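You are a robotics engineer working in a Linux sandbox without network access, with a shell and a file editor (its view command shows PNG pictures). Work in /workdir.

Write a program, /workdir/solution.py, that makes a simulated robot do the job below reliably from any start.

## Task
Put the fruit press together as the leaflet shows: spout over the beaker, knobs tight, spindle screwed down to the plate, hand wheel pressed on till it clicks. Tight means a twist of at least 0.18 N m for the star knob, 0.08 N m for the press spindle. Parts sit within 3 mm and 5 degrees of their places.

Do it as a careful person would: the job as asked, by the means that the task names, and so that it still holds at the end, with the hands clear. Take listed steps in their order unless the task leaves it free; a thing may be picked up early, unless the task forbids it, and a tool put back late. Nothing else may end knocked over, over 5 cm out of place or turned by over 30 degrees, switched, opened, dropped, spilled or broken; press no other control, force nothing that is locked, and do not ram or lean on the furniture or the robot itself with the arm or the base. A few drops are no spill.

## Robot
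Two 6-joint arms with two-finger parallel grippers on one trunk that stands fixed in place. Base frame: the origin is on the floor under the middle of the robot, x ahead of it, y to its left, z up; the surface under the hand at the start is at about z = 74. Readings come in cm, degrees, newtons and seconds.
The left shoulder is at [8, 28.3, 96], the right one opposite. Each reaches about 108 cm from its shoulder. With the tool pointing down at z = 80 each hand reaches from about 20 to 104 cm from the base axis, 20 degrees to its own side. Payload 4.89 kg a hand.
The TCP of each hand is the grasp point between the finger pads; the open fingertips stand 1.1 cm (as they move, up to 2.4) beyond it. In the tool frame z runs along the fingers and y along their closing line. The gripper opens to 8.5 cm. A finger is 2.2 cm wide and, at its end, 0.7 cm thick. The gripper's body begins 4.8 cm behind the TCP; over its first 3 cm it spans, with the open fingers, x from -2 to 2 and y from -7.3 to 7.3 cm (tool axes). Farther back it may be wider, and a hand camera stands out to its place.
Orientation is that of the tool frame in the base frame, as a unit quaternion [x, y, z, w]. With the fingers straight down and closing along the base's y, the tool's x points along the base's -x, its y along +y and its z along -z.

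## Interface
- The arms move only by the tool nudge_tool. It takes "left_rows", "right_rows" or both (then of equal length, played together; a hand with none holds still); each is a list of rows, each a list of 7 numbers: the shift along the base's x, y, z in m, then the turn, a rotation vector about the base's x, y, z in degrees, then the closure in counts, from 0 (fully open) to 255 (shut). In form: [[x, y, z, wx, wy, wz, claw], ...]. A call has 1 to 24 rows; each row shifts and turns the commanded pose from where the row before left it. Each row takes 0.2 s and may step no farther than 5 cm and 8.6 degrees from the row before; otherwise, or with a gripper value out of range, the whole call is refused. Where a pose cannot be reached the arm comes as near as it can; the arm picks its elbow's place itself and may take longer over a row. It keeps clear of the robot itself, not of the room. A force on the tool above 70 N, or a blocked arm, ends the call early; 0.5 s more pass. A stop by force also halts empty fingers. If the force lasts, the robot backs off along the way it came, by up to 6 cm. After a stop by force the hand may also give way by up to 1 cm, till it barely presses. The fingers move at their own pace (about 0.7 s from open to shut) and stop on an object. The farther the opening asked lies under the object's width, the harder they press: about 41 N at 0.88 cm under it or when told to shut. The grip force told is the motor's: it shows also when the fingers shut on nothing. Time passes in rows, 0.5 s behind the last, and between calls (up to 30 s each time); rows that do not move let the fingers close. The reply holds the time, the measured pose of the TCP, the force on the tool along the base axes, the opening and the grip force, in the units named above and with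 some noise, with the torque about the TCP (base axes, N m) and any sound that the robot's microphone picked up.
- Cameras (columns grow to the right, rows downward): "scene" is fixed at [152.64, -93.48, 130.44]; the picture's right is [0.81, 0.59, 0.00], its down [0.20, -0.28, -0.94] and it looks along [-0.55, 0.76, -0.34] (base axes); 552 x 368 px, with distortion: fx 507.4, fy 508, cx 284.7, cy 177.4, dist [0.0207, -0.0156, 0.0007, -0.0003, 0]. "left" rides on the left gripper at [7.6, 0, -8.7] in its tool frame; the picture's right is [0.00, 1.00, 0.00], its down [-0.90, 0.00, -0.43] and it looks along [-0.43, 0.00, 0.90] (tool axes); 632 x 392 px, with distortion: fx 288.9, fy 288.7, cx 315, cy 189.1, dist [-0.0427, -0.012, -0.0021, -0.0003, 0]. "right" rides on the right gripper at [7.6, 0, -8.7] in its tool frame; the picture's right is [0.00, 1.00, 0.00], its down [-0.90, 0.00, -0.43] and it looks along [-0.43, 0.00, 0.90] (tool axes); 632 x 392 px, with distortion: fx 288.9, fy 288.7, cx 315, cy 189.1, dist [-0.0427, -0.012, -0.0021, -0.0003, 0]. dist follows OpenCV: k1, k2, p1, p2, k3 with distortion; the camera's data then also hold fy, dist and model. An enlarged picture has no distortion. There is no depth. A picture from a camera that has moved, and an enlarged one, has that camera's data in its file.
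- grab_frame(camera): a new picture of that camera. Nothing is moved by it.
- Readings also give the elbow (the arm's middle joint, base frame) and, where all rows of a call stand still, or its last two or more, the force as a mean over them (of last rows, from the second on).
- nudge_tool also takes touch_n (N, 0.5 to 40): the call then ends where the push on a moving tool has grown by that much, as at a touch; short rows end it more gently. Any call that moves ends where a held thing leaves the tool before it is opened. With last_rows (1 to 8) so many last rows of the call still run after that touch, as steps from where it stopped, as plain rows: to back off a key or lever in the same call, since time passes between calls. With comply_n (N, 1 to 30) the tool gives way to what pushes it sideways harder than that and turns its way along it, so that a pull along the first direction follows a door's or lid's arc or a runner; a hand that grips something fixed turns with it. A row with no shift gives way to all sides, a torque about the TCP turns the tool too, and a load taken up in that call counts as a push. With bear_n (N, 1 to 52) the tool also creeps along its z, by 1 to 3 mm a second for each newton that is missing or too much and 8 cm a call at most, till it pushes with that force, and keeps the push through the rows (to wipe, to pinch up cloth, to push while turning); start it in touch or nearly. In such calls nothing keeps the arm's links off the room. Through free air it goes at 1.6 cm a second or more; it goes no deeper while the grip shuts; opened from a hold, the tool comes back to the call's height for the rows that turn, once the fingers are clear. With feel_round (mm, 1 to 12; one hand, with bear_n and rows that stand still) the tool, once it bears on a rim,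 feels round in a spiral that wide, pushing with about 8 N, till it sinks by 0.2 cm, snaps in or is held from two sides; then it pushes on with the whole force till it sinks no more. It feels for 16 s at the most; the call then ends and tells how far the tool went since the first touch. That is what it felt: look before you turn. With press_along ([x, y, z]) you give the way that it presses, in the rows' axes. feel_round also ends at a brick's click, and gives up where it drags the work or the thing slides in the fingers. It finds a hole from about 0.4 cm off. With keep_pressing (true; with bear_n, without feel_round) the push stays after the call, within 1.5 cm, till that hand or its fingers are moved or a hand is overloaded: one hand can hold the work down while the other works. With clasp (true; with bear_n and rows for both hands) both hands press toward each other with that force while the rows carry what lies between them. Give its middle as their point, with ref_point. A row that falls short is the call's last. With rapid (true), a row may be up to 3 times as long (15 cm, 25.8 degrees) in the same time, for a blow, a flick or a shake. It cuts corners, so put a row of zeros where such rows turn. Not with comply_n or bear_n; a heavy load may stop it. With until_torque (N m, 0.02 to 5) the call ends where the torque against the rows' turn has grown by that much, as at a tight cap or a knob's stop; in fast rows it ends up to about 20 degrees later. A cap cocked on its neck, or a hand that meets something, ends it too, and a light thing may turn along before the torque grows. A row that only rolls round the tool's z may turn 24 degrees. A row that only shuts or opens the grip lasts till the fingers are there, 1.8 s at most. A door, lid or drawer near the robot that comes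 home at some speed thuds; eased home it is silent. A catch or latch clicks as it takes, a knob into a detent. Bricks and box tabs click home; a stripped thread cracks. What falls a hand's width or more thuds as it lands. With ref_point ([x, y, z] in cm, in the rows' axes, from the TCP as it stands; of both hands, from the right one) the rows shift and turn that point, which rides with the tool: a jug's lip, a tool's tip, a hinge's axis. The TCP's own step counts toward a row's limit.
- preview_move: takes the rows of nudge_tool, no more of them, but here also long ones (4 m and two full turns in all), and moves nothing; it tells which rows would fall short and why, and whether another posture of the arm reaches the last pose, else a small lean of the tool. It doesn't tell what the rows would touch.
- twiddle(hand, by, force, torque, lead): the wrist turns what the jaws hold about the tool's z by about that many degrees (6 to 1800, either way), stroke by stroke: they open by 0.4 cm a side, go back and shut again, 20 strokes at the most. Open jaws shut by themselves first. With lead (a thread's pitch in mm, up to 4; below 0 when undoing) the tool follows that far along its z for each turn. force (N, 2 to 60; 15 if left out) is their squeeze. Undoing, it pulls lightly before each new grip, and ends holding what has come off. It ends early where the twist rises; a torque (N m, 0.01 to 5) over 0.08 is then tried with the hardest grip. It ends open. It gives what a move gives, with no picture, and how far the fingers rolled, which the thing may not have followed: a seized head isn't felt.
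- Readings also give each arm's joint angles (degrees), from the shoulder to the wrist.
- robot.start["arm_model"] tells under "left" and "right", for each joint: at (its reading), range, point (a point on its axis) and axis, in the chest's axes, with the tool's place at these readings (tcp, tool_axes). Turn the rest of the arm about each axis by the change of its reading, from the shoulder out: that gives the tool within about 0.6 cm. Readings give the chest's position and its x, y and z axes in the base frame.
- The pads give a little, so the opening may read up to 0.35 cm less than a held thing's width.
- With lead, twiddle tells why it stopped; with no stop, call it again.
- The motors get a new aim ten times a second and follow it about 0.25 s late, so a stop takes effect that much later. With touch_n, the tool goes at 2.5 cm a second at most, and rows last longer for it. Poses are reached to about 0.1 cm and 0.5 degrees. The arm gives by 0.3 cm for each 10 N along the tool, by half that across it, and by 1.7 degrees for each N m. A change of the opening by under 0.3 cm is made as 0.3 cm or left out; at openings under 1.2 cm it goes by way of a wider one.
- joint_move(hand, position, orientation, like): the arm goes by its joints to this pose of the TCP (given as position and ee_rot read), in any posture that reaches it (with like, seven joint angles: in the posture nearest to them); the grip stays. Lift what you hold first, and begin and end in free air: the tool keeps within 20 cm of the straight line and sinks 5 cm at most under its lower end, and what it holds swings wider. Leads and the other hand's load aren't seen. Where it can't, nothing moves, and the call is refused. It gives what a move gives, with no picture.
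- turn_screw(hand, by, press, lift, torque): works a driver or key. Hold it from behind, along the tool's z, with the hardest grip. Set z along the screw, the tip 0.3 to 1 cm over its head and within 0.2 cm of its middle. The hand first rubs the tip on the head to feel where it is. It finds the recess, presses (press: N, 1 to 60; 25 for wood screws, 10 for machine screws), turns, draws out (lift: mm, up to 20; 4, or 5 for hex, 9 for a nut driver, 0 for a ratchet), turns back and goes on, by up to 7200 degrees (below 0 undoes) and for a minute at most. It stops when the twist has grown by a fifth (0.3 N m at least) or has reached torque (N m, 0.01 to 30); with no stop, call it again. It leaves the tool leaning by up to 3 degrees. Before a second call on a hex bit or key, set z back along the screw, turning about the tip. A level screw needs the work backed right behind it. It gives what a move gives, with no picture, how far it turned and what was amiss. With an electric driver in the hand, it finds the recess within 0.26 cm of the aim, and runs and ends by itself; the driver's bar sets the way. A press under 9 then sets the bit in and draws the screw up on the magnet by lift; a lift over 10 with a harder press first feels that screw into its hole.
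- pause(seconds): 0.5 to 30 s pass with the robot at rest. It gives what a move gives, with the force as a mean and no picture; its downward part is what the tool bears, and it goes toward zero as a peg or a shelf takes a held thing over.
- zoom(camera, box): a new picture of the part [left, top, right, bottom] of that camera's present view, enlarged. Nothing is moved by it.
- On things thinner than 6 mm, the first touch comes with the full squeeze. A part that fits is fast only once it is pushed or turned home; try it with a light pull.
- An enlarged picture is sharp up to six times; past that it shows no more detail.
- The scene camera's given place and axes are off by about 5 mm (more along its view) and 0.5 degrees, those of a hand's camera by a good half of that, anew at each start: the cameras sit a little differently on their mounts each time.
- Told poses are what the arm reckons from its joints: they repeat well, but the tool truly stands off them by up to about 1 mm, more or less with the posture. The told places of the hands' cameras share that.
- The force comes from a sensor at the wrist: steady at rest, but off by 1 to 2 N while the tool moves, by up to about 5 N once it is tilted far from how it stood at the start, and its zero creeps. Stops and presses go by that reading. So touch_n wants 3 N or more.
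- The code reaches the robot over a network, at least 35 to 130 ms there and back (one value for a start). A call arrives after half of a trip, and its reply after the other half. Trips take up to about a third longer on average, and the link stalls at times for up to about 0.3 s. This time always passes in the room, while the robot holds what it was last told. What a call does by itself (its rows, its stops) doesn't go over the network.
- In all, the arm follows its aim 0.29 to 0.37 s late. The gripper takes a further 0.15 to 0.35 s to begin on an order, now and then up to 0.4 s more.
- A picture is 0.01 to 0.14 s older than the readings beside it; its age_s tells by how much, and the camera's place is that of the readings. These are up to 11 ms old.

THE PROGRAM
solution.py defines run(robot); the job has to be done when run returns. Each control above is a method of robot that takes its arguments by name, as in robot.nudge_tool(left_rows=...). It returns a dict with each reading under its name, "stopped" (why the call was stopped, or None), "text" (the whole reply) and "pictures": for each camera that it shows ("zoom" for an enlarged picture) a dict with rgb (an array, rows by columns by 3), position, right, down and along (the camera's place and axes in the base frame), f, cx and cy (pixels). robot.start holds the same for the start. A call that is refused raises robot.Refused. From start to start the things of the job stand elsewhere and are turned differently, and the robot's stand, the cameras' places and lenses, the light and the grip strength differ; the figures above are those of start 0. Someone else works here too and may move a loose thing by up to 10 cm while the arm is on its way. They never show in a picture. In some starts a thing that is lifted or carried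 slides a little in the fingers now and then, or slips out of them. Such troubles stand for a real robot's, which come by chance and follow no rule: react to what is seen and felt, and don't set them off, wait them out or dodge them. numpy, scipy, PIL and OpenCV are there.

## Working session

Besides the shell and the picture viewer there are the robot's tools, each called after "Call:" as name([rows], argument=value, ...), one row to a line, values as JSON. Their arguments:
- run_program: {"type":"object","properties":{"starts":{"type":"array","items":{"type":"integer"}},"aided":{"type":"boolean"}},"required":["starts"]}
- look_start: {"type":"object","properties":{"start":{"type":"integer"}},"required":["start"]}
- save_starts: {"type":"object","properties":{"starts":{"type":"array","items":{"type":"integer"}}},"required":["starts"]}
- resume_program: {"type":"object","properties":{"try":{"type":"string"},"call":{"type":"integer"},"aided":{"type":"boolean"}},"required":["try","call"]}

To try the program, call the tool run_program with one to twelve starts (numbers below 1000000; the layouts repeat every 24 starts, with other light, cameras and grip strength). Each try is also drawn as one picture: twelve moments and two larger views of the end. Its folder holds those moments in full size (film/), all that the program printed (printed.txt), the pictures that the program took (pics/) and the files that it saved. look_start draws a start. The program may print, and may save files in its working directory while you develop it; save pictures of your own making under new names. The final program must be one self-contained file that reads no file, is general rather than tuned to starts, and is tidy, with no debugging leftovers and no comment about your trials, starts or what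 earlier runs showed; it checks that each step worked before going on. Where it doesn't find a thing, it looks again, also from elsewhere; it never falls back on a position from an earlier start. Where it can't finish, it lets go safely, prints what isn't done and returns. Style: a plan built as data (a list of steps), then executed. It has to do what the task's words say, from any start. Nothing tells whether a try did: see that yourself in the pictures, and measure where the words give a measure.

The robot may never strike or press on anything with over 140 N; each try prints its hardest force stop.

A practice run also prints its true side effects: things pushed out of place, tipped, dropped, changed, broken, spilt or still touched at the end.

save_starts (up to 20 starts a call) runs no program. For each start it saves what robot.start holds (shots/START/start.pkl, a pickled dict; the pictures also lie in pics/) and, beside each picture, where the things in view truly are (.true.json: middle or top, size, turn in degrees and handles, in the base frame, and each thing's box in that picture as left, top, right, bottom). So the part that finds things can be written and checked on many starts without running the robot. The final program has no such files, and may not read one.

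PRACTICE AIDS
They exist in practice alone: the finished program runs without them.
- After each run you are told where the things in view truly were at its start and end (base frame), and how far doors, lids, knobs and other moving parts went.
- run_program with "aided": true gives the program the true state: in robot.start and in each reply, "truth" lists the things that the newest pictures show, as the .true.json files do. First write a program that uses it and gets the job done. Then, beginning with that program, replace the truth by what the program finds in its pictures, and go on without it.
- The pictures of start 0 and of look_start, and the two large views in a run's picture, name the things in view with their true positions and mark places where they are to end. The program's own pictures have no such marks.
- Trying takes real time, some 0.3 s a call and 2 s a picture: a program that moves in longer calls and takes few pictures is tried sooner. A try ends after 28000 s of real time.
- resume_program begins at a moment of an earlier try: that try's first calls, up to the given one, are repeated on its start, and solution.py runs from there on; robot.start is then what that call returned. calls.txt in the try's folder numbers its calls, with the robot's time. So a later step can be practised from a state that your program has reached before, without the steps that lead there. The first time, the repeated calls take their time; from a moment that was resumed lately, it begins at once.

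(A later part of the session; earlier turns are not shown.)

```bash
cd /workdir; ls; wc -l src/*.py exp/hooks.py; cat mk.sh; cat src/00_head.py src/10_geometry.py src/20_parts.py
```

```text
data
exp
mk.sh
pics
runs
shots
solution.py
src
start0
tmp
   14 src/00_head.py
  186 src/10_geometry.py
  172 src/20_parts.py
  172 src/30_vision.py
  201 src/35_search.py
   81 src/40_arm.py
  168 src/45_hand.py
  129 src/50_grips.py
   67 src/55_winder.py
  237 src/60_bench.py
  391 src/70_job.py
  102 exp/hooks.py
 1920 total
cd /workdir && cat src/*.py exp/hooks.py > solution.py && (cd tmp && python -c "import sys;sys.path.insert(0,'..');import solution")
"""Puts the fruit press together in the leaflet's order.

Lengths are in cm, angles in degrees and forces in N. A pose is a 4 x 4 matrix.
"""
import itertools
from contextlib import suppress
from dataclasses import dataclass

import cv2
import numpy as np
from scipy import ndimage
from scipy.spatial.distance import cdist
from scipy.spatial.transform import Rotation

# ---------------------------------------------------------------- geometry

X, Y, Z = np.eye(3)
inv = np.linalg.inv
norm = np.linalg.norm


def unit(v):
    return v / np.maximum(norm(v, axis=-1, keepdims=True), 1e-9)


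def shift(x, y, z):
    pose = np.eye(4)
    pose[:3, 3] = x, y, z
    return pose


def turn(axis, degrees=1.0):
    """The pose that turns by the rotation vector axis * degrees."""
    pose = np.eye(4)
    pose[:3, :3] = cv2.Rodrigues(np.radians(degrees) * np.asarray(axis, float))[0]
    return pose


def place_of(pose):
    return pose[:3, 3]


def put_at(pose, point):
    return shift(*(point - place_of(pose))) @ pose


def apply(pose, points):
    return points @ pose[:3, :3].T + pose[:3, 3]


def rotation_of(pose):
    return Rotation.from_matrix(pose[:3, :3]).as_rotvec(degrees=True)


def yaw_of(pose):
    return np.degrees(np.arctan2(pose[1, 0], pose[0, 0]))


def angle_between(a, b):
    return np.degrees(np.arctan2(norm(np.cross(a, b)), a @ b))


def tilt_of(pose):
    return angle_between(pose[:3, 2], Z)


def wrap(degrees, period=360.0):
    return (degrees + period / 2) % period - period / 2


def difference(start, end):
    """The shift and the rotation vector, in base axes, from one pose to another."""
    return place_of(end) - place_of(start), rotation_of(end @ inv(start))


def slab(start, step, low, high):
    """Where the rays start + t * step enter and leave the range low..high."""
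    step = np.where(np.abs(step) < 1e-9, 1e-9, step)
    a, b = (low - start) / step, (high - start) / step
    return np.minimum(a, b), np.maximum(a, b)


class Tube:
    """An upright cylinder, hollow if it has a bore."""

    def __init__(self, radius, low, high, bore=0.0, at=(0.0, 0.0)):
        self.radius, self.low, self.high, self.bore = radius, low, high, bore
        self.at = np.array(at)
        self.extent = np.hypot(norm(at) + radius, max(-low, high))

    def distance(self, points):
        r = np.hypot(points[:, 0] - self.at[0], points[:, 1] - self.at[1])
        side = np.maximum(r - self.radius, self.bore - r) if self.bore else r - self.radius
        end = np.maximum(points[:, 2] - self.high, self.low - points[:, 2])
        return np.where((side > 0) & (end > 0), np.hypot(side, end), np.maximum(side, end))

    def blocks(self, points, rays):
        near, far = slab(points[:, 2], rays[:, 2], self.low, self.high)
        p, d = points[:, :2] - self.at, rays[:, :2]
        a, b = (d * d).sum(1) + 1e-12, (p * d).sum(1)
        root = np.sqrt(np.maximum(b * b - a * ((p * p).sum(1) - self.radius ** 2), 0))
        near = np.maximum(np.maximum(near, 0), (-b - root) / a)
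        far = np.minimum(np.minimum(far, 1), (-b + root) / a)
        widest = np.maximum(norm(p + near[:, None] * d, axis=1), norm(p + far[:, None] * d, axis=1))
        return (near < far) & (widest >= self.bore)


class Box:
    """A box along the axes, given by its range on each of them."""

    def __init__(self, x, y, z):
        self.low, self.high = np.sort(np.array([x, y, z], float)).T
        self.extent = norm(np.maximum(-self.low, self.high))

    def distance(self, points):
        outside = np.maximum(points - self.high, self.low - points)
        return norm(np.maximum(outside, 0), axis=1) + np.minimum(outside.max(1), 0)

    def blocks(self, points, rays):
        near, far = slab(points, rays, self.low, self.high)
        return np.maximum(near.max(1), 0) < np.minimum(far.min(1), 1)


class Balls:
    """Several balls."""

    def __init__(self, centres, radii):
        self.centres, self.radii = centres, radii
        self.extent = (norm(centres, axis=1) + radii).max()

    def distance(self, points):
        return (cdist(points, self.centres) - self.radii).min(1)

    def blocks(self, points, rays):
        toward = self.centres - points[:, None]
        along = np.clip((toward * rays[:, None]).sum(2) / (rays * rays).sum(1)[:, None], 0, 1)
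        return (norm(toward - along[..., None] * rays[:, None], axis=2) < self.radii).any(1)


def circle(radius, at=(0.0, 0.0), lobes=0, depth=0.0, hole=False):
    """Points and outward normals of a circle, which may be scalloped into lobes."""
    count = 12 * int(np.clip(np.ceil(radius * 1.5), 2, 8)) + 6 * lobes
    angle = (np.arange(count) + 0.5) * 2 * np.pi / count
    r = radius - depth * (1 - np.cos(lobes * angle)) / 2
    slope = depth * lobes * np.sin(lobes * angle) / 2
    out = np.stack([np.cos(angle), np.sin(angle)], 1)
    normals = unit(r[:, None] * out + slope[:, None] * out[:, ::-1] * [-1, 1])
    return at + r[:, None] * out, -normals if hole else normals


def polygon(corners, step=0.5, spare=0.2):
    """Points and outward normals of an anticlockwise polygon, sparing its corners."""
    corners = np.array(corners, float)
    points, normals = [], []
    for a, b in zip(corners, np.roll(corners, -1, 0)):
        length, way = norm(b - a), unit(b - a)
        for s in np.linspace(spare, length - spare, max(4, int(length / step))):
            points.append(a + s * way)
            normals.append([way[1], -way[0]])
    return np.array(points), np.array(normals)


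def rectangle(x, y, **spacing):
    return polygon([(x[0], y[0]), (x[1], y[0]), (x[1], y[1]), (x[0], y[1])], **spacing)


class Wall:
    """An outline drawn up from low to high, whose edges are sought in pictures.

    With a colour only its silhouette counts, as the place where that colour ends.
    """

    def __init__(self, outline, low, high, colour=None, fillet=0.0, use="top bottom sides"):
        points, normals = outline
        self.normals = np.c_[normals, np.zeros(len(normals))]
        self.points = np.c_[points, np.zeros(len(points))]
        self.low, self.high, self.colour, self.fillet, self.use = low, high, colour, fillet, use

    def edges(self, eye):
        """Yields edge points as seen from eye, and the outward directions across them."""
        for name, height, up in ("top", self.high, Z), ("bottom", self.low, -Z):
            if name in self.use:
                core = self.points + height * Z - self.fillet * (self.normals + up)
                sight = unit(eye - core)
                across = unit(np.cross(np.cross(self.normals, Z), sight))
                across *= np.sign((across * (self.normals + up)).sum(1) + 1e-9)[:, None]
                side, end = (sight * self.normals).sum(1) > 0, sight @ up > 0
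                shown = side ^ end if self.colour else side | end
                yield (core + self.fillet * across)[shown], across[shown]
        if "sides" in self.use:
            facing = ((eye - self.points) * self.normals).sum(1)
            count = int(np.clip((self.high - self.low) / 0.2, 4, 16))
            heights = np.linspace(self.low + self.fillet, self.high - self.fillet, count + 2)[1:-1]
            for i in np.flatnonzero(facing * np.roll(facing, 1) < 0):
                share = facing[i] / (facing[i] - facing[i - 1])
                point = self.points[i] + share * (self.points[i - 1] - self.points[i])
                across = unit(np.cross(Z, eye - point))
                across *= np.sign(across @ (self.normals[i] + self.normals[i - 1]))
                yield point + heights[:, None] * Z, np.tile(across, (count, 1))

# ---------------------------------------------------------------- the parts

@dataclass
class Shape:
    """Solids that take up room, walls that show as edges, and (shape, pose) members."""

    solids: list = ()
    walls: list = ()
    members: list = ()

    @property
    def extent(self):
        return max([solid.extent for solid in self.solids]
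                   + [shape.extent + norm(place_of(pose)) for shape, pose in self.members])

    @property
    def corners(self):
        return np.concatenate([wall.points + height * Z for wall in self.walls for height in (wall.low, wall.high)])

    def distance(self, points):
        return np.min([solid.distance(points) for solid in self.solids]
                      + [shape.distance(apply(inv(pose), points)) for shape, pose in self.members], axis=0)

    def blocks(self, points, eye):
        blocked = np.zeros(len(points), bool)
        for solid in self.solids:
            blocked |= solid.blocks(points, eye - points)
        for shape, pose in self.members:
            back = inv(pose)
            blocked |= shape.blocks(apply(back, points), apply(back, eye))
        return blocked

    def edges(self, eye):
        for wall in self.walls:
            for points, across in wall.edges(eye):
                yield points, across, np.full(len(points), wall)
        for shape, pose in self.members:
            for points, across, walls in shape.edges(apply(inv(pose), eye)):
                yield apply(pose, points), across @ pose[:3, :3].T, walls


def fingertip(gap):
    """How far the fingertips stand beyond the TCP at an opening."""
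    return np.sqrt(5.75 ** 2 - (gap / 2 - 0.55) ** 2) - 3.3


TABLE = 74.0
BOARD = 0.8
POST_X = 8.5
RING_Y = -10.0
POSTS = [(-POST_X, 0.0), (POST_X, 0.0)]
LUGS = list(itertools.product((-4.2, 4.2), repeat=2))
HOLDER = (0.0, -4.0)
LEAFLET_FACE = shift(0, -9.6, 0.5) @ turn(X, 62.8)
FOOT_CORNERS = [(10.5, -4), (10.5, 4), (4, 7), (-4, 7), (-10.5, 4), (-10.5, -4), (-3.5, -13.6), (3.5, -13.6)]

SHAPES = {
    "foot": Shape(
        [Box((-10.5, 10.5), (-4, 4), (0, 1.0)), Tube(7, 0, 1.0), Tube(7, 0, 1.0, at=(0, -6.5)),
         Tube(4.25, 0, 4.0), Tube(4.25, 0, 4.7, bore=3.8)]
        + [Tube(r, 0, top, at=at) for at in POSTS for r, top in ((1.15, 1.8), (0.78, 14.0), (0.38, 16.4))],
        [Wall(polygon(FOOT_CORNERS, 0.7, 1.0), 0.1, 1.05, "red", 0.15),
         Wall(circle(4.21), 1.8, 4.75, use="top"), Wall(circle(3.8, hole=True), 4.0, 4.6, use="top"),
         Wall(circle(2.76, (0, RING_Y), hole=True), 1.0, 1.22, use="top")]
        + [Wall(circle(1.22, at), 1.0, 1.9, "steel", use="top") for at in POSTS]
        + [Wall(circle(0.8, at), 2.2, 14.0, use="top sides") for at in POSTS]
        + [Wall(circle(0.39, at), 14.1, 16.3, use="sides") for at in POSTS]),
    "beaker": Shape(
        [Tube(2.5, 0, 3.4, bore=2.35), Tube(2.5, 0, 0.2)],
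        [Wall(circle(2.5), 0, 3.4, fillet=0.1), Wall(circle(2.32, hole=True), 0.2, 3.4, use="top")]),
    "pan": Shape(
        [Tube(3.5, 0, 0.6), Tube(6.5, 0.6, 1.0), Tube(6.5, 0.6, 2.7, bore=6.35), Box((-0.8, 0.8), (-9.7, -6.4), (0.9, 1.0))]
        + [Box((x - 0.02, x + 0.02), (-9.7, -6.4), (1.0, 1.75)) for x in (-0.85, 0.85)]
        + [Tube(0.45, 1.0, 2.0, at=at) for at in LUGS],
        [Wall(circle(6.59), 0.7, 2.7), Wall(circle(6.28, hole=True), 1.1, 2.7, use="top"), Wall(circle(3.6), 0, 0.6, use="bottom"),
         Wall(polygon([(-0.85, -9.8), (0.85, -9.8)], 0.15), 1.0, 1.05, use="top")]
        + [Wall(polygon([(x, -9.8), (x, -6.7)], 0.2), 1.03, 1.8, use="top bottom") for x in (-0.85, 0.85)]),
    "basket": Shape(
        [Tube(5.15, 0, 6.95, bore=4.75), Tube(5.15, 0, 4.7)],
        [Wall(circle(5.24), 0, 6.95, use="top bottom"), Wall(circle(4.72, hole=True), 4.8, 6.95, use="top"),
         Wall(circle(5.38), 0.85, 1.85, use="top bottom"), Wall(circle(5.38), 5.2, 6.2, use="top bottom")]),
    "plate": Shape(
        [Tube(4.55, 0, 1.0), Tube(1.9, 0, 1.2), Tube(1.3, 0, 3.2)],
        [Wall(circle(4.55), 0, 1.0, "wood", 0.1), Wall(circle(1.9), 1.0, 1.2, "steel", use="top bottom"),
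         Wall(circle(1.29), 1.2, 3.2, fillet=0.1, use="top sides")]),
    "beam": Shape(
        [Box((-10, 10), (-1.5, 1.5), (0, 1.35))],
        [Wall(rectangle((-10.05, 10.05), (-1.53, 1.53), step=0.35), 0, 1.35, "red", use="top bottom"),
         Wall(circle(0.71, hole=True), 0, 1.35, use="top")]
        + [Wall(circle(0.44, at, hole=True), 0, 1.35, use="top") for at in POSTS]),
    "knob": Shape(
        [Tube(0.85, 0, 0.8), Tube(1.55, 0.85, 2.05)],
        [Wall(circle(1.75, lobes=6, depth=0.27), 0.82, 2.08, "dark", 0.2), Wall(circle(0.85), 0, 0.8, "dark", use="bottom sides")]),
    "spindle": Shape(
        [Tube(0.65, 0, 5.7), Tube(1.45, 5.7, 6.9), Tube(0.5, 6.9, 8.1)],
        [Wall(circle(0.69), 0, 5.7, fillet=0.1, use="bottom sides"), Wall(circle(1.48), 5.72, 6.95, "brass"),
         Wall(circle(0.5), 6.9, 8.12, fillet=0.1, use="top sides")]),
    "wheel": Shape(
        [Tube(1.27, 0, 2.75), Tube(3.82, 0.4, 1.05, bore=3.18)],
        [Wall(circle(3.94), 0.27, 1.18, "dark", 0.45, "top bottom"), Wall(circle(3.03, hole=True), 0.27, 1.18, "dark", 0.45, "top bottom"),
         Wall(circle(1.28), 1.0, 2.76, fillet=0.1, use="top sides")]),
    "wide board": Shape(
        [Box((-11, 11), (-15.5, 15.5), (0, BOARD)), Tube(1.6, 0, 3.2, bore=0.8, at=HOLDER)]
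        + [Box((x - 0.4, x + 0.4), (10.8, 14.8), (0, 1.6)) for x in (-4.5, 4.5)],
        [Wall(rectangle((-11, 11), (-15.5, 15.5), step=1.0), 0, BOARD, "blue", use="top bottom"),
         Wall(circle(1.6, HOLDER), BOARD, 3.2, "wood", 0.1), Wall(circle(0.82, HOLDER, hole=True), BOARD, 3.2, use="top")]),
    "narrow board": Shape(
        [Box((-7.5, 7.5), (-15.5, 15.5), (0, BOARD))],
        [Wall(rectangle((-7.5, 7.5), (-15.5, 15.5), step=1.0), 0, BOARD, "blue", use="top bottom")]),
    "leaflet": Shape(
        [Box((-21, 21), (0, 10), (0, 18))], members=[(Shape([Box((-21.5, 21.5), (0, 30), (-1, 0.5))]), LEAFLET_FACE)]),
}


@dataclass
class Site:
    """A place to grip: the jaws close along its y, their tips one of the depths beyond it, leaning by up to steepest."""

    pose: np.ndarray
    width: float
    depths: tuple
    steepest: int
    cost: float = 0.0


def rim_sites(radius, height, bearings, *grip):
    return [Site(turn(Z, bearing) @ shift(0, radius, height) @ turn(Z, flip), *grip)
            for bearing in bearings for flip in (0, 180)]


@dataclass
class Kind:
    """A kind of thing: its shape, how it may lie, the turns that leave it alike, and where to grip it."""

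    name: str
    middle: float = 0.0
    leanings: tuple = (0, 10)
    spins: tuple = (0,)
    perch: float = BOARD
    period: int = 15
    rests: tuple = (0,)
    sites: list = ()

    @property
    def shape(self):
        return SHAPES[self.name]

    @property
    def turns(self):
        return np.array([turn(Z, yaw) for yaw in range(0, 360, self.period)])


KINDS = {kind.name: kind for kind in [
    Kind("leaflet"),
    Kind("foot", leanings=(0, 10, (-6, -3, 0, 3, 6)), perch=0),
    Kind("wide board", leanings=(0, 10, (-2, 0, 2, 178, 180, 182)), perch=0),
    Kind("narrow board", leanings=(0, 10, (-2, 0, 2)), perch=0),
    Kind("beaker", 2.8, (180, 15), sites=[Site(shift(0, 0, 2.2), 5.0, (1.0, 0.5), 150)]),
    Kind("pan", 2.5, (18, 6), range(-180, 180, 2), period=360,
         sites=rim_sites(6.44, 2.0, (0, 18, -18, 72, -72, 108, -108, 157, -157), 0.45, (0.8, 0.5, 0.3), 30)),
    Kind("basket", 6.5, (18, 6), sites=rim_sites(5.02, 6.1, [0], 0.75, (1.0, 0.7), 45)),
    Kind("plate", 1.0, (180, 12), sites=[Site(shift(0, 0, 2.3), 2.58, (0.9, 0.6, 0.3), 45)]),
    Kind("beam", 1.4, (15, 5, (-4, -2, 0, 2, 4)), perch=2 * BOARD, period=180,
         sites=[Site(shift(x, 0, 0.7), 3.0, (0.9, 0.5, 0.25), 45, abs(x)) for x in (0, 2.5, -2.5, 6, -6)]),
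    Kind("knob", 1.3, (180, 18, (0, 20, 40)), range(-30, 30, 6), sites=[Site(shift(0, 0, 1.45), 3.5, (0.9, 0.6, 0.3), 150)]),
    Kind("spindle", 6.3, (108, 9), rests=(81,),
         sites=[Site(shift(0, 0, 6.33), 2.96, (1.0, 0.7, 0.4), 105), Site(shift(0, 0, 7.3), 2.96, (0.9,), 105, 5),
                Site(shift(0, 0, 3.2), 1.38, (0.7, 0.4), 105, 4), Site(shift(0, 0, 1.2), 1.38, (0.5,), 90, 6)]),
    Kind("wheel", 0.8, (180, 12), sites=[Site(shift(0, 0, 2.05), 2.56, (0.8, 0.5), 30)]),
]}
KINDS["first knob"] = KINDS["second knob"] = KINDS.pop("knob")
```

```bash
cd /workdir; cat src/30_vision.py src/35_search.py
```

```text
# ---------------------------------------------------------------- fitting shapes to pictures

ANY_WAY = (1, 1, 1, 20, 20, 20)
LEVEL = (1, 1, 1, 0.02, 0.02, 20)


def contrast(a, b):
    return (a - b) / (a + b + 12)


TINTS = {
    "red": lambda r, g, b: 1.5 * contrast(r, g),
    "wood": lambda r, g, b: contrast(r, b),
    "brass": lambda r, g, b: contrast(g, b),
    "steel": lambda r, g, b: contrast(b, r),
    "blue": lambda r, g, b: contrast(b, r),
    "dark": lambda r, g, b: -0.7 * np.log(np.maximum(r, b) + 12),
}


class View:
    """An undistorted picture, the pose of its camera and the (shape, pose) pairs that hide things in it."""

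    def __init__(self, picture, mount=np.eye(4), screens=()):
        self.rgb = cv2.GaussianBlur(picture["rgb"].astype(np.float32), (0, 0), 0.8)
        self.f, self.centre = picture["f"], np.array([picture["cx"], picture["cy"]])
        self.size = np.array(self.rgb.shape[1::-1])
        axes = np.array([picture["right"], picture["down"], picture["along"]]).T
        self.told = shift(*picture["position"]) @ turn(Rotation.from_matrix(axes).as_rotvec(degrees=True))
        self.pose = self.told @ mount
        self.screens = list(screens)

    def project(self, points):
        """Pixels and depths of points."""
        local = (points - place_of(self.pose)) @ self.pose[:3, :3]
        depth = np.maximum(local[..., 2], 1e-3)
        return self.centre + self.f * local[..., :2] / depth[..., None], depth

    def frame(self, point, radius):
        """The box in the picture round a ball."""
        pixel, depth = self.project(point)
        half = self.f * radius / depth
        pixel = np.clip(pixel, 20, self.size - 20)
        return np.r_[np.maximum(pixel - half, 0), np.minimum(pixel + half, self.size)]

    def shows(self, pixels, margin=3):
        return ((pixels >= margin) & (pixels < self.size - margin)).all(-1)

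    def sample(self, pixels):
        pixels = pixels.astype(np.float32)
        return cv2.remap(self.rgb, pixels[..., 0], pixels[..., 1], cv2.INTER_LINEAR, borderMode=cv2.BORDER_REPLICATE)

    def hidden(self, points, screens=()):
        return Shape(members=[*self.screens, *screens]).blocks(points, place_of(self.pose))

    def open_pixels(self, screens):
        """Which pixels look down to the table past all screens."""
        pixels = np.stack(np.meshgrid(*(np.arange(2, size, 4) for size in self.size)), -1)
        rays = np.dstack([(pixels - self.centre) / self.f, np.ones(pixels.shape[:2])]) @ self.pose[:3, :3].T
        points = place_of(self.pose) + rays * (TABLE + 0.5 - self.pose[2, 3]) / np.minimum(rays[..., 2:], -0.05)
        hidden = self.hidden(points.reshape(-1, 3), screens).reshape(pixels.shape[:2])
        return cv2.resize(ndimage.binary_dilation(hidden).astype(np.uint8), self.size, interpolation=cv2.INTER_NEAREST) == 0


class Trace:
    """The visible edge points of a posed shape, each paired with an edge in the picture within reach."""

    def __init__(self, view, shape, pose, reach, screens=()):
        eye = apply(inv(pose), place_of(view.pose))
        points, across, walls = (np.concatenate(column) for column in zip(*shape.edges(eye)))
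        pixels, depth = view.project(apply(pose, points))
        beside = apply(pose, points + 0.05 * across + 0.1 * unit(eye - points))
        shown = view.shows(pixels) & (depth > 3) & ~view.hidden(beside, [(shape, pose), *screens])
        self.view, self.points, self.walls = view, points[shown], walls[shown]
        self.normals = unit(view.project(beside[shown])[0] - pixels[shown])
        self.scale = depth[shown] / view.f
        self.targets, self.strength = pixels[shown], np.zeros(shown.sum())
        if reach and shown.any():
            self.search(reach)

    def search(self, reach):
        span = np.maximum(reach / self.scale, 2.5)[:, None]
        steps = np.arange(-int(np.median(span)) - 3, int(np.median(span)) + 4)
        profile = self.view.sample(self.targets[:, None] + steps[:, None] * self.normals[:, None])
        slope = norm(np.gradient(np.log(profile + 25), axis=1), axis=2)
        for wall in set(self.walls):
            if wall.colour:
                own = self.walls == wall
                slope[own] = -np.gradient(TINTS[wall.colour](*np.moveaxis(profile[own], 2, 0)), axis=1)
        before, middle, after = slope[:, :-2], slope[:, 1:-1], slope[:, 2:]
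        peak = np.where((middle >= before) & (middle > after) & (middle > 0.012), middle, 0)
        strength = peak / (peak + 0.03)
        best = np.arange(len(peak)), np.argmax(strength * np.exp(-(steps[1:-1] / span) ** 2), axis=1)
        bend = np.minimum(before[best] - 2 * middle[best] + after[best], -1e-6)
        offset = steps[1:-1][best[1]] + np.clip((before[best] - after[best]) / (2 * bend), -0.5, 0.5)
        self.targets = self.targets + offset[:, None] * self.normals
        self.strength = strength[best]

    def errors(self, pose):
        """How far, in cm, each point lies from its edge if the shape has this pose."""
        pixels, _ = self.view.project(apply(pose, self.points))
        return ((pixels - self.targets) * self.normals).sum(1) * self.scale

    def hits(self, pose):
        near = np.exp(-(self.errors(pose) / np.maximum(0.06, 1.2 * self.scale)) ** 2)
        return near * np.minimum(1, 2 * self.strength)


def robust_step(errors, strength, width, count, prior=None):
    """One Gauss-Newton step for errors(step), with far outliers left out and prior(step) as a weak pull."""
    def linearise(function):
        base = function(np.zeros(count))
        return np.stack([function(1e-3 * e) - base for e in np.eye(count)], 1) / 1e-3, base

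    slopes, base = linearise(errors)
    weight = np.sqrt(strength) / (1 + (base / width) ** 2) / (3 * width)
    slopes, base = slopes * weight[:, None], base * weight
    if prior:
        more_slopes, more = linearise(prior)
        slopes, base = np.r_[slopes, more_slopes], np.r_[base, more]
    return -np.linalg.solve(slopes.T @ slopes + 1e-3 * np.eye(count), slopes.T @ base)


def stepped(pose, step):
    """The pose shifted by step[:3] and turned on the spot by the rotation vector step[3:]."""
    return put_at(turn(step[3:]) @ pose, place_of(pose) + step[:3])


def fit(views, shape, guess, spread, farthest, screens=(), axes=np.eye(4)):
    """The pose that lays the shape's edges on the pictures' edges, and the share of them that are met.

    spread tells how far the guess may be off, along and about the axes; farthest, how far away edges are sought.
    """
    pose = guess
    for reach in np.geomspace(farthest, 0.08, 6 + int(4 * farthest)):
        traces = [Trace(view, shape, pose, reach, screens) for view in views]
        strength = np.concatenate([trace.strength for trace in traces])
        if len(strength) < 12:
            return pose, 0.0
        for _ in range(2):
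            def errors(step):
                moved = stepped(pose, step)
                return np.concatenate([trace.errors(moved) for trace in traces])

            def prior(step):
                return ((difference(guess, pose) + step.reshape(2, 3)) @ axes[:3, :3]).ravel() / spread

            pose = stepped(pose, robust_step(errors, strength, reach / 2, 6, prior))
    return pose, float(np.concatenate([trace.hits(pose) for trace in traces]).mean())


def calibrate(views, shape, pose):
    """How the camera truly sits on its mount, and the pose of a shape on the table, from several views of it."""
    mount = np.eye(4)
    for reach in 1.6, 1.2, 0.9, 0.7, 0.5, 0.35, 0.25, 0.18, 0.12, 0.12:
        traces = [Trace(view, shape, pose, reach) for view in views]

        def errors(step):
            for view in views:
                view.pose = view.told @ stepped(mount, step[:6])
            return np.concatenate([trace.errors(stepped(pose, step[6:])) for trace in traces])

        def prior(step):
            moved = stepped(pose, step[6:])
            return np.r_[np.concatenate(difference(np.eye(4), stepped(mount, step[:6]))) / 0.4,
                         (moved[2, 3] - TABLE) / 0.03, moved[2, :2] / 0.001]

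        for _ in range(2):
            step = robust_step(errors, np.concatenate([trace.strength for trace in traces]), reach / 2, 12, prior)
            errors(step)
            mount, pose = stepped(mount, step[:6]), stepped(pose, step[6:])
    return mount, pose, float(np.concatenate([trace.hits(pose) for trace in traces]).mean())

# ---------------------------------------------------------------- finding things

# Middle and half width of log(red / green), log(green / blue) and log(brightness), against the table's white.
COLOURS = {
    "red": ((0.95, 0.04, -0.4), (0.68, 0.25, 1.3)),
    "wood": ((0.32, 0.42, -0.2), (0.17, 0.22, 0.6)),
    "brass": ((0.24, 1.2, -0.5), (0.22, 0.55, 1.0)),
    "blue": ((-0.32, -0.32, -0.4), (0.2, 0.22, 0.8)),
    "dark": ((-0.02, -0.04, -1.9), (0.25, 0.3, 1.1)),
    "grey": ((0.0, 0.0, -0.6), (0.08, 0.1, 0.42)),
    "pale": ((0.0, 0.0, 0.0), (0.14, 0.22, 0.85)),
}


def ring(radius, height, count=12, at=(0.0, 0.0)):
    angle = np.arange(count) * 2 * np.pi / count
    return np.c_[at[0] + radius * np.cos(angle), at[1] + radius * np.sin(angle), np.full(count, height)]


def beside(outline, distance, height):
    points, normals = outline
    return np.c_[points + distance * normals, np.full(len(points), height)]


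def patch(colour, outline, height, margin):
    return [(colour, beside(outline, -margin, height)), ("not " + colour, beside(outline, margin, height))]


def printed(*places):
    return apply(LEAFLET_FACE, np.c_[np.array(places), np.zeros(len(places))])


# By what a thing is picked out: the turns to try, and groups of points with the colour that each has.
MARKS = {
    "leaflet": (range(0, 360, 4), [
        ("red", printed((-14.8, 20.1), (-5, 19.8), (-2, 23.8), (5.5, 20), (15.5, 19.8), (-4, 10.6), (6, 10.6),
                        (16, 10.6), (-17, 1), (-2, 1.5), (10, 5.3), (15.5, 5.3))),
        ("pale", printed(*itertools.product((-8.7, 1.2, 8.8, 18.6), (13, 22)), (-7.5, 3), (3, 3), (7, 3), (18.5, 3)))]),
    "foot": (range(0, 360, 4), patch("red", polygon(FOOT_CORNERS, 3, 0.7), 1.0, 0.7)
             + [("not red", np.array([(x, y, 1.5) for x, y in POSTS]))]),
    "wide board": (range(0, 360, 3), patch("blue", rectangle((-11, 11), (-15.5, 15.5), step=3, spare=1), 0.5, 0.8)
                   + [("not blue", ring(1.0, 3, 8, HOLDER))]),
    "narrow board": (range(0, 180, 3), patch("blue", rectangle((-7.5, 7.5), (-15.5, 15.5), step=3, spare=1), 0.5, 0.8)),
    "beam": (range(0, 180, 3), patch("red", rectangle((-10, 10), (-1.5, 1.5), step=2, spare=0.9), 2.6, 0.9)),
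    "beaker": ([0], [("edge", ring(2.45, 3.8, 24)), ("pale", ring(2.0, 3.8)), ("grey", ring(1.2, 3.8))]),
    "pan": ([0], [("edge", ring(6.45, 3.4, 36)), ("pale", ring(4, 2)), ("not edge", ring(3, 2))]),
    "basket": ([0], [("wood", ring(5, 7.7, 24)), ("edge", ring(2.2, 5.5)), ("not wood", ring(7.5, 4))]),
    "plate": ([0], [("wood", ring(3.7, 1.6, 16)), ("not wood", ring(5.4, 1.6, 16)), ("not wood", ring(0.7, 3.8))]),
    "wheel": ([0], [("dark", ring(3.5, 1.4, 24)), ("edge", ring(2.4, 1.4, 25)), ("not dark", ring(4.9, 1.4))]),
    "knob": ([0], [("dark", ring(0.8, 2)), ("not dark", ring(2.7, 2)), ("not dark", ring(3.6, 1.4))]),
    "spindle": ([0], [("brass", ring(0.5, 2.3))]),
    "standing spindle": ([0], [("brass", ring(1.0, 7.4))]),
}


def colours_in(view):
    """How well each pixel matches each of COLOURS, and last whether it lies on an edge."""
    light = np.log(view.rgb + 4)
    features = np.dstack([light[..., 0] - light[..., 1], light[..., 1] - light[..., 2], light.max(2)])
    some = features[::4, ::4].reshape(-1, 3)
    white = np.array([0.07, 0.13, np.percentile(some[:, 2], 85)])
    plain = some[(np.abs(some - white) < (0.15, 0.12, 0.4)).all(1)]
    if len(plain) > 200:
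        white[:2] = np.median(plain[:, :2], axis=0)
    layers = [1 / (1 + (((features - white - middle) / width) ** 2).sum(2) ** 4) for middle, width in COLOURS.values()]
    slope = np.hypot(*np.gradient(np.log(view.rgb + 25), axis=(0, 1))).max(2)
    return np.dstack(layers + [slope ** 2 / (slope ** 2 + 0.025 ** 2)]).astype(np.float32)


class Chart:
    """The colours over a square of the table, pooled from several views."""

    CELL = 0.4

    def __init__(self, views, centre, half, screens=()):
        steps = np.arange(-half, half, self.CELL)
        self.cells = np.stack(np.meshgrid(centre[0] + steps, centre[1] + steps, TABLE, indexing="ij"), -1)[:, :, 0]
        self.views = [(view, colours_in(view), view.open_pixels(screens)) for view in views]
        self.layers = {}

    def layer(self, height):
        if height not in self.layers:
            total, count = 0.0, 0.15
            for view, colours, open_pixels in self.views:
                pixels, _ = view.project(self.cells + height * Z)
                column, row = np.clip(np.round(pixels), 0, view.size - 1).astype(int).transpose(2, 0, 1)
                seen = (view.shows(pixels) & open_pixels[row, column])[..., None]
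                total, count = total + seen * colours[row, column], count + seen
            self.layers[height] = dict(zip([*COLOURS, "edge"], np.moveaxis(total / count, 2, 0).astype(np.float32)))
        return self.layers[height]

    def match(self, colour, points):
        """For each cell, the share of points round it that have the colour."""
        size, total = len(self.cells), 0.0
        for x, y, z in points:
            move = np.float32([[1, 0, -y / self.CELL], [0, 1, -x / self.CELL]])
            total = total + cv2.warpAffine(self.layer(round(z, 1))[colour.split()[-1]], move, (size, size))
        return 1 - total / len(points) if colour.startswith("not") else total / len(points)

    def spots(self, name, count, floor=0):
        """The likeliest (pose, score) pairs of a thing that rests this high over the table, the best first."""
        yaws, groups = MARKS[name]
        scores = np.array([np.prod([self.match(colour, apply(turn(Z, yaw), points + floor * Z))
                                    for colour, points in groups], axis=0) for yaw in yaws])
        best, found = scores.max(0), []
        for _ in range(count):
            cell = np.unravel_index(best.argmax(), best.shape)
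            pose = shift(*(self.cells[cell] + floor * Z)) @ turn(Z, yaws[scores[:, *cell].argmax()])
            found.append((pose, float(best[cell])))
            best[norm(self.cells - self.cells[cell], axis=2) < 3] = 0
        return found


class EdgeMap:
    """How near each pixel round a place lies to an edge of each of sixteen directions."""

    DIRECTIONS = np.exp(2j * np.pi * np.arange(16) / 16).astype(np.complex64)

    def __init__(self, view, point):
        self.view, self.layers = view, {}
        self.scale = min(1.0, 9 * view.project(point)[1] / view.f)
        self.rgb = cv2.resize(view.rgb, None, fx=self.scale, fy=self.scale, interpolation=cv2.INTER_AREA)

    def layer(self, colour):
        if colour not in self.layers:
            shade = TINTS[colour](*np.moveaxis(self.rgb, 2, 0))[..., None] if colour else np.log(self.rgb + 25)
            down, right = np.gradient(shade, axis=(0, 1))
            slopes = -(right + 1j * down)
            slope = np.take_along_axis(slopes, np.abs(slopes).argmax(2)[..., None], 2)
            agreement = (slope * self.DIRECTIONS.conj()).real / (np.abs(slope) + 1e-6)
            agreement = np.maximum(agreement, 0) if colour else np.abs(agreement)
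            strength = agreement ** 8 * np.abs(slope) ** 2 / (np.abs(slope) ** 2 + 0.03 ** 2)
            self.layers[colour] = cv2.blur(cv2.dilate(strength.astype(np.float32), np.ones((3, 3))), (3, 3))
        return self.layers[colour]

    def scores(self, shape, pose, offsets, screens):
        """For each offset of the pose, how many edge points find an edge; and how many there are."""
        trace = Trace(self.view, shape, pose, 0, screens)
        every = slice(None, None, len(trace.points) // 70 + 1)
        pixels, _ = self.view.project(apply(pose, trace.points[every]) + offsets[:, None])
        column, row = np.clip(pixels * self.scale + self.scale / 2, 0, np.array(self.rgb.shape[1::-1]) - 1).astype(int).T
        way = np.round(np.arctan2(*trace.normals[every].T[::-1]) * 8 / np.pi).astype(int)[:, None]
        colours = np.array([wall.colour or "" for wall in trace.walls[every]])
        total = np.zeros(len(offsets))
        for colour in set(colours):
            own = colours == colour
            total += self.layer(colour)[row[own], column[own], way[own]].sum(0)
        return total, len(colours)


def leanings(most, step, yaws=(0,)):
    """Turns that lean an upright thing in all directions, by up to most degrees."""
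    for tilt in np.arange(0, most + 1, step):
        count = max(1, round(360 * np.sin(np.radians(tilt)) / step))
        for bearing, yaw in itertools.product(np.arange(count) * 360 / count, yaws):
            yield turn(Z, bearing) @ turn(Y, tilt) @ turn(Z, yaw - bearing)


def likeliness(found):
    """Ranks (pose, score) pairs: things stand upright more often than not."""
    pose, score = found
    return score * (1 - tilt_of(pose) / 900 + 0.06 * (tilt_of(pose) < 0.5))


def set_on(height, shape, pose):
    """The pose raised or lowered till the shape rests at a height."""
    return shift(0, 0, height - apply(pose, shape.corners)[:, 2].min()) @ pose


class Sighting:
    """Views of a thing near a point, with the screens that may hide it."""

    def __init__(self, views, shape, point, screens):
        self.views, self.shape, self.screens = views, shape, screens
        self.maps = [EdgeMap(view, point) for view in views]

    def ranked(self, poses, offsets=np.zeros((1, 3))):
        """The poses, each at the best of the offsets, in the order of how well they meet edges."""
        found = []
        for pose in poses:
            totals, counts = zip(*(edges.scores(self.shape, pose, offsets, self.screens) for edges in self.maps))
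            scores = sum(totals) / (sum(counts) + 5)
            found.append((shift(*offsets[scores.argmax()]) @ pose, scores.max()))
        return [pose for pose, _ in sorted(found, key=likeliness, reverse=True)]

    def refined(self, pose, spins, spread, axes=np.eye(4)):
        """The pose, turned about its own axis by the best of the spins and fitted, and its score."""
        pose = self.ranked([pose @ turn(Z, spin) for spin in spins])[0]
        return fit(self.views, self.shape, pose, spread, 0.4, self.screens, axes)

    def resting(self, kind, spot):
        """The pose of the thing if it rests near a spot, however it lies, and its score."""
        aside = np.arange(-1.5, 1.6, 0.3)
        offsets = np.array(list(itertools.product(aside, aside, np.arange(0, kind.perch + 0.1, 0.4))))
        poses = [spot @ lean @ shift(0, 0, -kind.middle) for lean in leanings(*kind.leanings)]
        poses = self.ranked([set_on(spot[2, 3], self.shape, pose) for pose in poses], offsets)
        upright = [pose for pose in poses if tilt_of(pose) < 0.5]
        return max([self.refined(pose, kind.spins, ANY_WAY) for pose in poses[:6]]
                   + [self.refined(pose, kind.spins, LEVEL) for pose in upright[:2]], key=likeliness)
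```

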